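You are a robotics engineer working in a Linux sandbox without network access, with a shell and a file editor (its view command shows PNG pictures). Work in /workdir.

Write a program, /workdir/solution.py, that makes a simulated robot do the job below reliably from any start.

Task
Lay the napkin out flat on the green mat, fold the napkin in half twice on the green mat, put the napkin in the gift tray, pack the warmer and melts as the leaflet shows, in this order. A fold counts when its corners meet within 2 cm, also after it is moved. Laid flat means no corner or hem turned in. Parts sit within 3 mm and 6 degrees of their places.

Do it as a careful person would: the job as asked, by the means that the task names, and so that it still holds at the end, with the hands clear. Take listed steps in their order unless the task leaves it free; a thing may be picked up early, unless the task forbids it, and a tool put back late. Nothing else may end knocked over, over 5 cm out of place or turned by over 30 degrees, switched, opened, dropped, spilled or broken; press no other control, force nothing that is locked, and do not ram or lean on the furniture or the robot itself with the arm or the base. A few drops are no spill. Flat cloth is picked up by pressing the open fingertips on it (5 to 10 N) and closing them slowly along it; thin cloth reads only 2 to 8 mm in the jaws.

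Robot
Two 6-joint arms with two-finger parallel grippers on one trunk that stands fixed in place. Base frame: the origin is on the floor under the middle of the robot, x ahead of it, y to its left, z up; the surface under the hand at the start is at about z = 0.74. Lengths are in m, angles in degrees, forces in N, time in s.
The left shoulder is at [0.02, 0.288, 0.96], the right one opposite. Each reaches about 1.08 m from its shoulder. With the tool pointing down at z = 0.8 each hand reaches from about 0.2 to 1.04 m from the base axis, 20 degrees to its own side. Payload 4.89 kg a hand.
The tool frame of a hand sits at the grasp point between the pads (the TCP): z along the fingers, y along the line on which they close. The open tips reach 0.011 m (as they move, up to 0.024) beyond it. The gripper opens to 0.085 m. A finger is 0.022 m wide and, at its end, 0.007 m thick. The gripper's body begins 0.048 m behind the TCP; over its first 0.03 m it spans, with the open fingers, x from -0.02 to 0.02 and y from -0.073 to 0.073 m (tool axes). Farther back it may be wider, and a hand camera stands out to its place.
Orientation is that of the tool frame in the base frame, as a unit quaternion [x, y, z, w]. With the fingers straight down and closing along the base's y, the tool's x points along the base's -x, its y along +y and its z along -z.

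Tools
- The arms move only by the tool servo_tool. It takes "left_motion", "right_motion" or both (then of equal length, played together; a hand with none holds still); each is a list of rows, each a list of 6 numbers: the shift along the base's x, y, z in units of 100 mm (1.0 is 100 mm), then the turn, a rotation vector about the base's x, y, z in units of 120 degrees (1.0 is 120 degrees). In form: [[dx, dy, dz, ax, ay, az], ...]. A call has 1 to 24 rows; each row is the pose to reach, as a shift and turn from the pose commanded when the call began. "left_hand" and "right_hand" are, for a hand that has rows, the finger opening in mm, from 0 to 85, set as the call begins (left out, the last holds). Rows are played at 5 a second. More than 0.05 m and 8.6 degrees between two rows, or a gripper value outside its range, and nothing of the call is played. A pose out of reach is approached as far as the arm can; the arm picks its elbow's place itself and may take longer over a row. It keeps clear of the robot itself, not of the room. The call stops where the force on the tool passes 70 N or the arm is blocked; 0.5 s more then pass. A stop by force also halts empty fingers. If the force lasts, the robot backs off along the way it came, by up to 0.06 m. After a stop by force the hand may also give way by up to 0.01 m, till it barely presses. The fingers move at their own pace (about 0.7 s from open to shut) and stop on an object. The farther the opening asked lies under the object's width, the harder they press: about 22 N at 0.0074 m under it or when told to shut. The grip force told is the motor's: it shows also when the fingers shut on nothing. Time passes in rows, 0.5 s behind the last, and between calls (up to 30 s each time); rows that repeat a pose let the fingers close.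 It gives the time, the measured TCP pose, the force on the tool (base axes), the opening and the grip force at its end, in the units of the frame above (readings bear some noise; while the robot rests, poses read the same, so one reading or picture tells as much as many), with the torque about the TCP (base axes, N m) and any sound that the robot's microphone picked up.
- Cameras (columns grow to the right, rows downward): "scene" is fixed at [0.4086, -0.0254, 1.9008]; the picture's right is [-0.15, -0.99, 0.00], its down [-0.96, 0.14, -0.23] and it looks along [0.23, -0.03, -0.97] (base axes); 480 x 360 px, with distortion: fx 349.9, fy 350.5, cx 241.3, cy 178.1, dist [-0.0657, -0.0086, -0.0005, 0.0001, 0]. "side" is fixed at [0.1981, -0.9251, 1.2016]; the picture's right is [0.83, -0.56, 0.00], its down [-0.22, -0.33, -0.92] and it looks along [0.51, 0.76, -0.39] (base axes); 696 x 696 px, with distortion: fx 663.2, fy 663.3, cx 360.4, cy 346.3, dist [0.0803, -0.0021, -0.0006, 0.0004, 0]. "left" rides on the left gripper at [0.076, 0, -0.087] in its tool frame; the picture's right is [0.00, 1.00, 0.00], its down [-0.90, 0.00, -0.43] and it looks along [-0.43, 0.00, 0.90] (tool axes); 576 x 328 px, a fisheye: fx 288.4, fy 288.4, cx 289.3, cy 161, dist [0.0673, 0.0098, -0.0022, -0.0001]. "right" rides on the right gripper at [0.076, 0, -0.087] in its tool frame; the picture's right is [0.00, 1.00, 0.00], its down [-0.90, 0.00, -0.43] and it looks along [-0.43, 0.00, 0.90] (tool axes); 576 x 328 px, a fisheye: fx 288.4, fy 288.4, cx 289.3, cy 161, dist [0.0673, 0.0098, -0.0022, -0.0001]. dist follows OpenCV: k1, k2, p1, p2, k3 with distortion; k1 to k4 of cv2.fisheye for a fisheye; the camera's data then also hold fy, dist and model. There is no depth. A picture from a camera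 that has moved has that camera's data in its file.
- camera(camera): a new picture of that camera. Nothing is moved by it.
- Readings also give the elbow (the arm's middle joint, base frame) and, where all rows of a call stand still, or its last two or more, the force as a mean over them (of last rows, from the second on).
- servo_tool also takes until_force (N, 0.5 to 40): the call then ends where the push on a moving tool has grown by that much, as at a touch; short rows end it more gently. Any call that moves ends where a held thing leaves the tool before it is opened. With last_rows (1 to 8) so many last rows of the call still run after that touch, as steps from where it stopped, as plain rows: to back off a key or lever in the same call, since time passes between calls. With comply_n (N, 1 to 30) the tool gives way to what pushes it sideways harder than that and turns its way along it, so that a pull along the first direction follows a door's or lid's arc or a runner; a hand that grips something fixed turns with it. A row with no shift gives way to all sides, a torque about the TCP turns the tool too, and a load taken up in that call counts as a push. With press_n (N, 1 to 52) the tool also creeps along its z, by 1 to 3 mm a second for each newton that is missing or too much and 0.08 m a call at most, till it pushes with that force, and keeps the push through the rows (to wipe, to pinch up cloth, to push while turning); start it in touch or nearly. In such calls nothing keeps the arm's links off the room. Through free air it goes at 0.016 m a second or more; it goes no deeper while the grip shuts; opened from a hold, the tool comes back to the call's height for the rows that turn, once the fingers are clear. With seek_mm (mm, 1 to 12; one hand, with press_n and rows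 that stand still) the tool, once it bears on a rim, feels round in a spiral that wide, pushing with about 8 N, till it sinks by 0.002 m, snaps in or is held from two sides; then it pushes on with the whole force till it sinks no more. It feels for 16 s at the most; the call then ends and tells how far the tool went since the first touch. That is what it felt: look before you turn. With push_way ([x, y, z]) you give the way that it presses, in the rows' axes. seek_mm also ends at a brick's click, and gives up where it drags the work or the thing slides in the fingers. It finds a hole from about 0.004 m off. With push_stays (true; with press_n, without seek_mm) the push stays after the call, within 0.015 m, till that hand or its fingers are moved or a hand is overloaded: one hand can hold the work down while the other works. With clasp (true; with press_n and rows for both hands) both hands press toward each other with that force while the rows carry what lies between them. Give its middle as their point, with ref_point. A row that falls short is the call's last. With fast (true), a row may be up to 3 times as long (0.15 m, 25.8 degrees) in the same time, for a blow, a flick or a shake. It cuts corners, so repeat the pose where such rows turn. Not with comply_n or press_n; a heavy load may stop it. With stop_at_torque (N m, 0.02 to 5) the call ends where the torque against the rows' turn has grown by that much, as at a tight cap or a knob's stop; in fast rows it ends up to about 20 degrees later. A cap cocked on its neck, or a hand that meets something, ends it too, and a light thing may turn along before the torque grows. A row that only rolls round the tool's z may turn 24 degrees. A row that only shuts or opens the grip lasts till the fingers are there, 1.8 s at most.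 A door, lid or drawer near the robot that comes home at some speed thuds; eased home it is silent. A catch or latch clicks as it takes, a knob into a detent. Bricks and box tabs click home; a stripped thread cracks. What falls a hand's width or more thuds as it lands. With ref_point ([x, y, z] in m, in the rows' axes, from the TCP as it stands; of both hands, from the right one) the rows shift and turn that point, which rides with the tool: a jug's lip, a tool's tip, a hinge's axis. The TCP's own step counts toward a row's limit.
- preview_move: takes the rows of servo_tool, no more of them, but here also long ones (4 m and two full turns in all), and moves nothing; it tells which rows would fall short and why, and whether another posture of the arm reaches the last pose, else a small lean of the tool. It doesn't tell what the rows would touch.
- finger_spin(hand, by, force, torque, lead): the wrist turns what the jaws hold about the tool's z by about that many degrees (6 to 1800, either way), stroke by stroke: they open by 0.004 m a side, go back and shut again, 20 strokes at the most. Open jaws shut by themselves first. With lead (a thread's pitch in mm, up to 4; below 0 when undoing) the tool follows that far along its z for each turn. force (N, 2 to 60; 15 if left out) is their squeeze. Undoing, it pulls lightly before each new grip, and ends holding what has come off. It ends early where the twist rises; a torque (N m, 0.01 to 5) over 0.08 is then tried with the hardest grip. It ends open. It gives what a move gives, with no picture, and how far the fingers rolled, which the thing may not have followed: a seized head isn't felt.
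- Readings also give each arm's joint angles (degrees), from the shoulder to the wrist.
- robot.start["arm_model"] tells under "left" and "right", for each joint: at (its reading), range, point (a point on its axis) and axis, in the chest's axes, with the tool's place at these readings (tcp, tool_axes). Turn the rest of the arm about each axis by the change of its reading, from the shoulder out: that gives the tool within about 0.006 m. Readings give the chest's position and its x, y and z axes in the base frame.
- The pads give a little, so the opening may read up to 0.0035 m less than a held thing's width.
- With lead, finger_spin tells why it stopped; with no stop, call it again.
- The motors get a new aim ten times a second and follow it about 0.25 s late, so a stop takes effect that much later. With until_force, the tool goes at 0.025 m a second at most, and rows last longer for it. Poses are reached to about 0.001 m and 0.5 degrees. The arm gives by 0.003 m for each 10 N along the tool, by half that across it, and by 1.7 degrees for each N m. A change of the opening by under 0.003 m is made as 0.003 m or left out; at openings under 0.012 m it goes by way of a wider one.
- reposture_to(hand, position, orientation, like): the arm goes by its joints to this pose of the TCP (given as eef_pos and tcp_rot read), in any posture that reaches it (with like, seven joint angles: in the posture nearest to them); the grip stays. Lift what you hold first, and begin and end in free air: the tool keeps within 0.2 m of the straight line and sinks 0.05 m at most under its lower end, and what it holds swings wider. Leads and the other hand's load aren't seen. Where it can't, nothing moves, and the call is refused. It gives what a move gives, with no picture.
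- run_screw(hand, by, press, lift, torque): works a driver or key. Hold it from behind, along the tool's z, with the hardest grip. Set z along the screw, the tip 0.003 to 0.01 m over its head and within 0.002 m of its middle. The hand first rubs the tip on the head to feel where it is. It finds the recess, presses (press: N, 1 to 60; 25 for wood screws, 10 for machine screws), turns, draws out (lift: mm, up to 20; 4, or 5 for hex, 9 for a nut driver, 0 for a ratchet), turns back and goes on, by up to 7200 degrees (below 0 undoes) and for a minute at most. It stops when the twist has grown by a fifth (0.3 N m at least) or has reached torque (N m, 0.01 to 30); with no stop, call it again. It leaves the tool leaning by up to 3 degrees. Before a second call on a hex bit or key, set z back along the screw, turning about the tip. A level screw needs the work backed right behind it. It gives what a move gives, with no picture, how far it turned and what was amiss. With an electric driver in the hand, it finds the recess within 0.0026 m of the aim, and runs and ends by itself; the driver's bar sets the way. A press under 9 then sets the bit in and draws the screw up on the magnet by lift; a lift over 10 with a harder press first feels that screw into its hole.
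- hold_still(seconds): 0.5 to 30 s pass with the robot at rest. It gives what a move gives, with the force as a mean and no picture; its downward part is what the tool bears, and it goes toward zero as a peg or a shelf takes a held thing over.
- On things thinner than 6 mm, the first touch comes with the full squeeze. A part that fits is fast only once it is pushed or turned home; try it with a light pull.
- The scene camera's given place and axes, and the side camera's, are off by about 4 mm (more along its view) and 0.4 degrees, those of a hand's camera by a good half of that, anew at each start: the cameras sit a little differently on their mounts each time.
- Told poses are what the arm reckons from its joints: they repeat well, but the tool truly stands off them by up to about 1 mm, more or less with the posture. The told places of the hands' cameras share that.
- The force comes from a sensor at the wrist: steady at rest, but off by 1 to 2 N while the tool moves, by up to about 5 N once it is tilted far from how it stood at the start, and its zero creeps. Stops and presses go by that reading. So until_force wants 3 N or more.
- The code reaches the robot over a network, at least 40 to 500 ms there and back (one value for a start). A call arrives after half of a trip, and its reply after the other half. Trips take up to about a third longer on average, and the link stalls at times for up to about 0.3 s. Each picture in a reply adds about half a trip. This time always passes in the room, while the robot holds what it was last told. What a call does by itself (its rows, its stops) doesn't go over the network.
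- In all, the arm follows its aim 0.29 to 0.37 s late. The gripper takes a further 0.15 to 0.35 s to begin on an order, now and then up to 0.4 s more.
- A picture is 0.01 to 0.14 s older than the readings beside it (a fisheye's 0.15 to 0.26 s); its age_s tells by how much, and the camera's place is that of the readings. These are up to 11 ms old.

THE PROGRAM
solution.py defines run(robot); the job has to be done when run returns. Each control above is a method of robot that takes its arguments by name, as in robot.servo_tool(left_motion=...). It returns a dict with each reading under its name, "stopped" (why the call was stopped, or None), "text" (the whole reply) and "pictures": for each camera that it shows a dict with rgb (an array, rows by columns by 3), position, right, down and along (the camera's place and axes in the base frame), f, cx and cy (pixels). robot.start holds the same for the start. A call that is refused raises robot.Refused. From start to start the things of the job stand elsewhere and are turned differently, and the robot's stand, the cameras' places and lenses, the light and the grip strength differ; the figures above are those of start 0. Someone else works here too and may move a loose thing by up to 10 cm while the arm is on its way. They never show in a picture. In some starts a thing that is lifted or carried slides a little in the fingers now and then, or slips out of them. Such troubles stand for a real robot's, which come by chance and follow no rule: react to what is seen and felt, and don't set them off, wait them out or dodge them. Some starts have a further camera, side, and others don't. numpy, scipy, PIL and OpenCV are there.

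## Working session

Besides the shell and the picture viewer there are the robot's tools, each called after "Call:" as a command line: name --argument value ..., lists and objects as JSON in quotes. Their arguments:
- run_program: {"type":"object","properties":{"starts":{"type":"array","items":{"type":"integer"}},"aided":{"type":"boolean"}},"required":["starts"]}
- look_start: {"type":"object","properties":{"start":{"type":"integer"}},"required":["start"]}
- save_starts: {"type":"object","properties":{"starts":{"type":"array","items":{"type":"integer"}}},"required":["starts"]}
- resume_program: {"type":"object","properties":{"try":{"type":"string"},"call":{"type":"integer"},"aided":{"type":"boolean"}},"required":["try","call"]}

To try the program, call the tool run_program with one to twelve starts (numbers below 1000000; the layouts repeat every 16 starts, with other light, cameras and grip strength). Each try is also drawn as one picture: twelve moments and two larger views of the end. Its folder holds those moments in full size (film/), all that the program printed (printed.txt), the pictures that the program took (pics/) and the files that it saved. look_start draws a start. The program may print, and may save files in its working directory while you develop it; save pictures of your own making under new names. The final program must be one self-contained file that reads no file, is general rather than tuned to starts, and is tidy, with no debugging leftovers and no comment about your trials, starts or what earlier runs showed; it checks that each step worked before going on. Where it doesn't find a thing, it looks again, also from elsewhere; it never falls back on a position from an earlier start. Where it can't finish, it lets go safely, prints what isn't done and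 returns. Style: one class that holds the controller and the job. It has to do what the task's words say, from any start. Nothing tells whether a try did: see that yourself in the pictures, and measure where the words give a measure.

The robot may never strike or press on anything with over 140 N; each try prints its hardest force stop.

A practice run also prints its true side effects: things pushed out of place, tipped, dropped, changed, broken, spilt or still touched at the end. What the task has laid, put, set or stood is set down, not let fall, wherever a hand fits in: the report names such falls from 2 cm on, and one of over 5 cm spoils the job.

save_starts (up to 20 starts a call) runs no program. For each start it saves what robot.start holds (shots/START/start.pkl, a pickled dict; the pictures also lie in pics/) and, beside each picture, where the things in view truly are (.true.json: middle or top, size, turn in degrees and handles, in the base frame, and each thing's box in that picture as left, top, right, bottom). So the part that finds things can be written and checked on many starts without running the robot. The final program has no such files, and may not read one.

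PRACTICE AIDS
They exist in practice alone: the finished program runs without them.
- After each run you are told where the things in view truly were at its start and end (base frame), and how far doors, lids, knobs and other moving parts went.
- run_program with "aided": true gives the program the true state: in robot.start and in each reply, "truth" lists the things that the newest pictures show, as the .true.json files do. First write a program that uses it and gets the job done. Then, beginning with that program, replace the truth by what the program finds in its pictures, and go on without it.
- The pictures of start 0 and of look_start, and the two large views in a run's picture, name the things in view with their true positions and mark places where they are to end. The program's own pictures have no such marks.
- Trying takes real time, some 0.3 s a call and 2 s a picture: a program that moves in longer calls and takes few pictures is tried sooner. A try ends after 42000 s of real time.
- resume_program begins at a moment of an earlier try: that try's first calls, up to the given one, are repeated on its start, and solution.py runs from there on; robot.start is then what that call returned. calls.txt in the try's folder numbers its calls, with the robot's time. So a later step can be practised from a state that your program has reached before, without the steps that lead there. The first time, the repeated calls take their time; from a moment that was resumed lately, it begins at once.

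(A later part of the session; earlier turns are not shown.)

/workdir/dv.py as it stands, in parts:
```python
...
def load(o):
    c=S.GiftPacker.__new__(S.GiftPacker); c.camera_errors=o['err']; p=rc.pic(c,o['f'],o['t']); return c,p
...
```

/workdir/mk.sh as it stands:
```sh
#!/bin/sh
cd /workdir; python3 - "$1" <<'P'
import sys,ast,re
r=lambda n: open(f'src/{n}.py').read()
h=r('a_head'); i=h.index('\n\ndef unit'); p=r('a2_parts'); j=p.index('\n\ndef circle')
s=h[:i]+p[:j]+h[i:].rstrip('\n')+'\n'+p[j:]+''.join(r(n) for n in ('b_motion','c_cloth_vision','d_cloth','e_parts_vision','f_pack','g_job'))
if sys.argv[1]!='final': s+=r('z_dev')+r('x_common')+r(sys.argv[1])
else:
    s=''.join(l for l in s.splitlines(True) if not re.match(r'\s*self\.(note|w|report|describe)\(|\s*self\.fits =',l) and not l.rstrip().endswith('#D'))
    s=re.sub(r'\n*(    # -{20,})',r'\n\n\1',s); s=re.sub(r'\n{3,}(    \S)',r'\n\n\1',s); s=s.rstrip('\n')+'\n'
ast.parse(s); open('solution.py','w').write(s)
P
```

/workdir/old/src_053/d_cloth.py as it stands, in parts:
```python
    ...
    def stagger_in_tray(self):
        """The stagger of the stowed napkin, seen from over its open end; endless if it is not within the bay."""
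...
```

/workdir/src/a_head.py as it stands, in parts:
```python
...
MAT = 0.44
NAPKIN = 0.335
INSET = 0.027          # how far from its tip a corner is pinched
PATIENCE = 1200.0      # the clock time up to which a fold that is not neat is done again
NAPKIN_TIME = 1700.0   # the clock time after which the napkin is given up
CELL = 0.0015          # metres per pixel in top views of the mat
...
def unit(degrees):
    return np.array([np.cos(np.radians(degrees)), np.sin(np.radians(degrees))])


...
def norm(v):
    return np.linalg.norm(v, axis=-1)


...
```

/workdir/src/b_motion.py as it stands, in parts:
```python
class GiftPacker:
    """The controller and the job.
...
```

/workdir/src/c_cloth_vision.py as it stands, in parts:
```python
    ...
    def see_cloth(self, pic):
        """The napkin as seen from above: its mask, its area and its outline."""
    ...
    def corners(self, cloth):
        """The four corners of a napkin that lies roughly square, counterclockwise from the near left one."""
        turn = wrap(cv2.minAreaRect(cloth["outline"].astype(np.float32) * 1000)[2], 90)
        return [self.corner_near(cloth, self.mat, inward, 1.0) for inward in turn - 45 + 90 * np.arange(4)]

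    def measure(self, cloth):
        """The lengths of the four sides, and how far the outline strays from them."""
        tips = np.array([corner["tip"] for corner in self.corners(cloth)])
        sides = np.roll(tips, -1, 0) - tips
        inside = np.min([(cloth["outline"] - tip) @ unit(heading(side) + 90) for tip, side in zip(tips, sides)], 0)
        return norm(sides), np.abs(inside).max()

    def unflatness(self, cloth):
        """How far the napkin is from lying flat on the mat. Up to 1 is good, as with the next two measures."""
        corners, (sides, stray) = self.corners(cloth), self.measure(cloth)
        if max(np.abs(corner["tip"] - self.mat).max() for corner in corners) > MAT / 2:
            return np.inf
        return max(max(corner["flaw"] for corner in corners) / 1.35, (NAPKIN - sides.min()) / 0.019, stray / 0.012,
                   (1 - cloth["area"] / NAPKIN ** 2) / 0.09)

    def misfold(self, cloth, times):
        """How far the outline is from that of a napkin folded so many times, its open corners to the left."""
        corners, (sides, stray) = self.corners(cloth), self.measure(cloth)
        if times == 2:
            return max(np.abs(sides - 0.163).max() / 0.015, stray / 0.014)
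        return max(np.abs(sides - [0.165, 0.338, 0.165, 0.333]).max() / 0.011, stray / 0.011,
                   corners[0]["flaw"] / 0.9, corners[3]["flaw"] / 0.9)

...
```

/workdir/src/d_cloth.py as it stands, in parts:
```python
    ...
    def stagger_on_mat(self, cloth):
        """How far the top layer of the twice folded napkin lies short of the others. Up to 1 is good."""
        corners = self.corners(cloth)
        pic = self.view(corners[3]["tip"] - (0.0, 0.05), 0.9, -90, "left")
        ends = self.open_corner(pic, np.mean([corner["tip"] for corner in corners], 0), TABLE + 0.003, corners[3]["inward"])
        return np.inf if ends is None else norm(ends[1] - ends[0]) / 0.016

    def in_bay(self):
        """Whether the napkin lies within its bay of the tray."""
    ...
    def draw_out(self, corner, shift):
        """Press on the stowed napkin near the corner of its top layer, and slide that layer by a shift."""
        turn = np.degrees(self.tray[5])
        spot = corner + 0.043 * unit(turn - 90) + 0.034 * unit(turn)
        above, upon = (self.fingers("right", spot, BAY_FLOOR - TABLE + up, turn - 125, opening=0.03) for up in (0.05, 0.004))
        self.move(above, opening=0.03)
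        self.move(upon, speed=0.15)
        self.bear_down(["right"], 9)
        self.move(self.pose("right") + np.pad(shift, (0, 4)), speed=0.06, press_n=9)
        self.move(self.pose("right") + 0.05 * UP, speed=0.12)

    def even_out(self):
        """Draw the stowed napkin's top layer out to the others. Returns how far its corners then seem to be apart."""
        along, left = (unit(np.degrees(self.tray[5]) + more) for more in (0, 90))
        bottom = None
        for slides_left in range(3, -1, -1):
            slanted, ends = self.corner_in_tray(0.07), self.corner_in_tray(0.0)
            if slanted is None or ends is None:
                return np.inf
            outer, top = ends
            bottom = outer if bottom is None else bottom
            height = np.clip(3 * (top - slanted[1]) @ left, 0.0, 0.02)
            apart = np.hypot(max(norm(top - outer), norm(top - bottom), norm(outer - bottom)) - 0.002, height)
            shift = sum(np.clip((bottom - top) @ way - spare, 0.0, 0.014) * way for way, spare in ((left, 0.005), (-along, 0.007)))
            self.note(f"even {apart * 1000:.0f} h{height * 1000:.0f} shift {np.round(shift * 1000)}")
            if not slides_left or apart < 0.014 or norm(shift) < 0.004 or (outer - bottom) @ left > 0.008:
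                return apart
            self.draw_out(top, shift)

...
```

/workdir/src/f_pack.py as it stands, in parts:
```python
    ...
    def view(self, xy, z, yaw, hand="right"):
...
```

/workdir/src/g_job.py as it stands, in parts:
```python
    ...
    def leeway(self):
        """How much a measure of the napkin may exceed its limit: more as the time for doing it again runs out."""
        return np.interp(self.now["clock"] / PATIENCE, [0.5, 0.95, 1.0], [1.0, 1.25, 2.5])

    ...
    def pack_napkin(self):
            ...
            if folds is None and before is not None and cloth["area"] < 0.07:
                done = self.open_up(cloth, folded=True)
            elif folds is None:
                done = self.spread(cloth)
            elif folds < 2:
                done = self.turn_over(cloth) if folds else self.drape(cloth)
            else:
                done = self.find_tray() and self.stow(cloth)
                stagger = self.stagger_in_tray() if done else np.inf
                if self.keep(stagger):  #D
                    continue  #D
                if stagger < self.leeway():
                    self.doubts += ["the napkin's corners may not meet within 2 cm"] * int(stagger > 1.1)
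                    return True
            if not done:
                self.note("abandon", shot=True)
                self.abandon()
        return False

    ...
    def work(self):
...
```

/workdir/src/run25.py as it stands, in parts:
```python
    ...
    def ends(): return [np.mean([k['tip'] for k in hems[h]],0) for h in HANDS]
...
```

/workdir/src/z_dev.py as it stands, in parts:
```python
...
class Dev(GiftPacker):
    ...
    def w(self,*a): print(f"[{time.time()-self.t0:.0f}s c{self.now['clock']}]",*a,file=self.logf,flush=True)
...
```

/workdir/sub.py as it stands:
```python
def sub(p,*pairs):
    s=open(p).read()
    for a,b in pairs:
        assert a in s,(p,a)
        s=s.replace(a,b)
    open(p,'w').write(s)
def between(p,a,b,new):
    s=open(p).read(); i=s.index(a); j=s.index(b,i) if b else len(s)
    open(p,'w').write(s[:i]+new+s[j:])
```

```bash
cd /workdir && python3 - <<'E'
from sub import sub
sub('src/d_cloth.py',
("spot = corner + 0.043 * unit(turn - 90) + 0.034 * unit(turn)","spot = corner + 0.038 * unit(turn - 90) + 0.033 * unit(turn)"),
("            shift = sum(np.clip((bottom - top) @ way - spare, 0.0, 0.014) * way for way, spare in ((left, 0.005), (-along, 0.007)))\n",
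 "            shift = sum(np.clip((bottom - top) @ way - spare, 0.0, 0.016) * way for way, spare in ((left, 0.003), (-along, 0.003)))\n"),
("norm(shift) < 0.004 or","norm(shift) < 0.005 or"),
("pic = self.view(corners[3][\"tip\"] - (0.0, 0.05), 0.9, -90, \"left\")","pic = self.view(corners[3][\"tip\"] - (0.01, 0.06), 0.93, -90, \"left\")"),
("norm(ends[1] - ends[0]) / 0.016","norm(ends[1] - ends[0]) / 0.014"))
sub('src/c_cloth_vision.py',
('''        """How far the napkin is from lying flat on the mat. Up to 1 is good, as with the next two measures."""
        corners, (sides, stray) = self.corners(cloth), self.measure(cloth)
        if max(np.abs(corner["tip"] - self.mat).max() for corner in corners) > MAT / 2:
            return np.inf
        return max(max(corner["flaw"] for corner in corners) / 1.35, (NAPKIN - sides.min()) / 0.019, stray / 0.012,
                   (1 - cloth["area"] / NAPKIN ** 2) / 0.09)
''','''        """How far the napkin is from lying flat on the mat, ready to be folded. Up to 1 is good, as with misfold.

        A shear that would leave the outer layer short in both folds counts too: a quarter turn reverses it.
        """
        corners, (sides, stray) = self.corners(cloth), self.measure(cloth)
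        tips = np.array([corner["tip"] for corner in corners])
        if np.abs(tips - self.mat).max() > MAT / 2:
            return np.inf
        shear = norm(tips[2] - tips[0]) - norm(tips[3] - tips[1])
        self.w("shear", round(shear * 1000))
        return max(max(corner["flaw"] for corner in corners) / 1.35, (NAPKIN - sides.min()) / 0.019, stray / 0.012,
                   (1 - cloth["area"] / NAPKIN ** 2) / 0.09, shear / 0.02)
'''))
sub('src/g_job.py',
('''                stagger = self.stagger_in_tray() if done else np.inf
                if self.keep(stagger):  #D
                    continue  #D
                if stagger < self.leeway():
                    self.doubts += ["the napkin's corners may not meet within 2 cm"] * int(stagger > 1.1)
                    return True
''','''                apart = self.even_out() if done and self.in_bay() else np.inf
                self.w("GATE tray", round(apart / 0.0195, 2))
                if apart < 0.0195 * self.leeway():
                    self.doubts += ["The napkin's corners may not meet within 2 cm."] * int(apart > 0.02)
                    return True
'''),
("[1.0, 1.25, 2.5]","[1.0, 1.15, 2.5]"))
sub('src/a_head.py',("PATIENCE = 1200.0","PATIENCE = 2000.0"),("NAPKIN_TIME = 1700.0","NAPKIN_TIME = 2600.0"))
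E
cat > src/run36.py <<'E'
def run(robot):
    c=Dev(robot); c.fits=[]; c.CAP=6300
    folds_in,on_mat=c.folds_in,c.stagger_on_mat
    def logged(cloth,before):
        c.w('GATE flat %.2f f1 %.2f f2 %.2f'%(c.unflatness(cloth),c.misfold(cloth,1),c.misfold(cloth,2))); return folds_in(cloth,before)
    def mat(cloth):
        s=on_mat(cloth); c.w('GATE mat',round(float(s),2)); return s
    c.folds_in,c.stagger_on_mat=logged,mat
    try: c.work()
    except TimeoutError: print('cap')
E
./mk.sh run36; cat t9.py | head -60; cat > sg.py <<'E'
import pickle,numpy as np,solution as S
from dv import D,load
S.GiftPacker.note=lambda *a,**k:None
for o in D:
    if o['kind']==0:
        c,p=load(o); W=[]; c.w=lambda *a:W.append(a[1]); u=c.unflatness(c.see_cloth(p)); F=o['C']
        print(o['run'],o['n'],W,round(np.linalg.norm(F[0,:2]-F[2,:2])-np.linalg.norm(F[1,:2]-F[3,:2])),round(u,2),end=' | ')
E
python3 sg.py
```

```text
import sys,os,numpy as np,fake,importlib.util
sp=importlib.util.spec_from_file_location('s','/workdir/solution.py'); S=importlib.util.module_from_spec(sp); sp.loader.exec_module(S)
os.makedirs('/tmp/f',exist_ok=True); os.chdir('/tmp/f')
M=np.array([.648,.148]); u=S.unit
FLAT=[[-.21,.18],[-.21,-.15],[.12,-.15],[.12,.18]]; HALF=[[-.19,.05],[-.19,-.112],[.145,-.112],[.145,.05]]
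for j in map(int,sys.argv[1:]):
    os.chdir('/workdir'); f=fake.Fake(8,None); os.chdir('/tmp/f'); o=f.servo_tool
    def st(o=o,**a):
        n=o(**a)
        for h in S.HANDS:
            if h+'_hand' in a: n[h+'_grasp_force']=20*(a[h+'_hand']<1)
        return n
    f.servo_tool=st
    c=S.Dev(f); c.mat=M; c.fits=[]; c.LAND=0.014; c.PASSES=[(0.006,0.0),(0.016,0.012)]
    Q=[[-.02,.05],[-.02,-.112],[.145,-.112],[.145,.05]]
    def poly():
        L=open('log.txt').read()
        if ' brushed' in L: return Q
        if ' swept' in L: return [[-.05,.05],[-.05,-.112],[.145,-.112],[.145,.05]]
        return HALF if ' tips' in L else FLAT
    f.pics=lambda s,cam: fake.render(s,cam,poly(),M)
    c.tray=S.state_at([*c.on_mat(-0.066,-0.355),0.0]); c.find_tray=lambda: True; c.keep=lambda s: print('tray',s); c.stagger_in_tray=(lambda o: lambda: (o(),0.5)[1])(c.stagger_in_tray)
    S.NAPKIN_TIME=200; print(c.pack_napkin())
    os.system("grep -E 'VAR| N[0-9]|SHORT' log.txt | sed 's/TRUE.*//' | cut -c1-190")
053_02 17 [13] 11 0.74 | 053_02 51 [2] 2 0.74 | 053_02 85 [31] 52 1.54 | 053_03 8 [2] -11 0.57 | 053_03 49 [-10] -2 0.71 | 053_06 8 [13] 15 0.64 | 053_06 44 [2] -1 0.59 | 053_07 15 [19] 18 0.93 | 053_07 41 [-20] -22 0.73 | 053_07 75 [-28] -33 1.05 | 053_07 116 [-14] -11 0.71 | 053_08 10 [-6] -11 0.63 | 053_08 66 [-12] -12 0.86 | 053_08 98 [25] 27 1.23 | 053_09 8 [-3] -6 0.63 | 053_10 8 [6] 0 0.72 | 053_11 21 [-15] -25 0.96 | 053_11 67 [-12] -32 1.22 | 053_11 108 [-30] -48 1.18 | 
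```

```bash
cd /workdir; ls; cat mk.sh; wc -l src/*; cat src/run36.py
```

```text
cc.py
crop.py
dr.pkl
dr.py
ds.pkl
ds.py
ds2.pkl
ds2.py
dv.py
err.json
err2.json
f1.py
f1b.py
fake.py
fq.py
fq2.py
ft.py
ft2.py
ga.py
geo.py
gt.py
hl.py
hm.py
ie.py
ie2.py
ie3.py
ie4.py
ie5.py
ie6.py
ie7.py
ik.py
ik2.py
lefts.py
lg.sh
lib.py
mk.sh
mont.py
old
p1.py
p2.py
p3.py
p4.py
p5.py
p6.py
p7.py
p8.py
pf.py
pick.py
pics
pk.py
rc.py
rl.py
runs
seq.sh
sg.py
sh.py
shots
show.py
sidecrop.py
sides.py
sk.py
solution.py
sq.py
src
st.py
start0
strip.py
sub.py
sw.py
sw2.py
sw3.py
t1.py
t10.py
t2.py
t3.py
t4.py
t5.py
t6.py
t7.py
t8.py
t9.py
tail_notes.py
tip2.py
tipcrop.py
tips1.py
tv.py
v
v1.png
#!/bin/sh
cd /workdir; python3 - "$1" <<'P'
import sys,ast,re
r=lambda n: open(f'src/{n}.py').read()
h=r('a_head'); i=h.index('\n\ndef unit'); p=r('a2_parts'); j=p.index('\n\ndef circle')
s=h[:i]+p[:j]+h[i:].rstrip('\n')+'\n'+p[j:]+''.join(r(n) for n in ('b_motion','c_cloth_vision','d_cloth','e_parts_vision','f_pack','g_job'))
if sys.argv[1]!='final': s+=r('z_dev')+r('x_common')+r(sys.argv[1])
else:
    s=''.join(l for l in s.splitlines(True) if not re.match(r'\s*self\.(note|w|report|describe)\(|\s*self\.fits =',l) and not l.rstrip().endswith('#D'))
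    s=re.sub(r'\n*(    # -{20,})',r'\n\n\1',s); s=re.sub(r'\n{3,}(    \S)',r'\n\n\1',s); s=s.rstrip('\n')+'\n'
ast.parse(s); open('solution.py','w').write(s)
P
   176 src/a2_parts.py
   102 src/a_head.py
   138 src/b_motion.py
   185 src/c_cloth_vision.py
   567 src/d_cloth.py
    95 src/e_parts_vision.py
   271 src/f_pack.py
    99 src/g_job.py
     5 src/run1.py
    35 src/run10.py
    31 src/run11.py
    13 src/run12.py
    34 src/run13.py
    36 src/run14.py
    30 src/run15.py
    15 src/run16.py
     9 src/run17.py
    30 src/run18.py
    19 src/run19.py
    28 src/run2.py
     7 src/run20.py
     6 src/run21.py
    25 src/run22.py
     9 src/run23.py
     6 src/run24.py
    37 src/run25.py
    71 src/run26.py
    59 src/run27.py
    17 src/run28.py
    12 src/run29.py
    13 src/run3.py
     8 src/run30.py
     4 src/run31.py
    11 src/run32.py
    18 src/run33.py
    11 src/run34.py
    11 src/run35.py
    10 src/run36.py
    19 src/run4.py
    27 src/run5.py
    26 src/run6.py
    31 src/run7.py
    33 src/run8.py
    34 src/run9.py
    70 src/x_common.py
    58 src/z_dev.py
  2551 total
def run(robot):
    c=Dev(robot); c.fits=[]; c.CAP=6300
    folds_in,on_mat=c.folds_in,c.stagger_on_mat
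    def logged(cloth,before):
        c.w('GATE flat %.2f f1 %.2f f2 %.2f'%(c.unflatness(cloth),c.misfold(cloth,1),c.misfold(cloth,2))); return folds_in(cloth,before)
    def mat(cloth):
        s=on_mat(cloth); c.w('GATE mat',round(float(s),2)); return s
    c.folds_in,c.stagger_on_mat=logged,mat
    try: c.work()
    except TimeoutError: print('cap')
```

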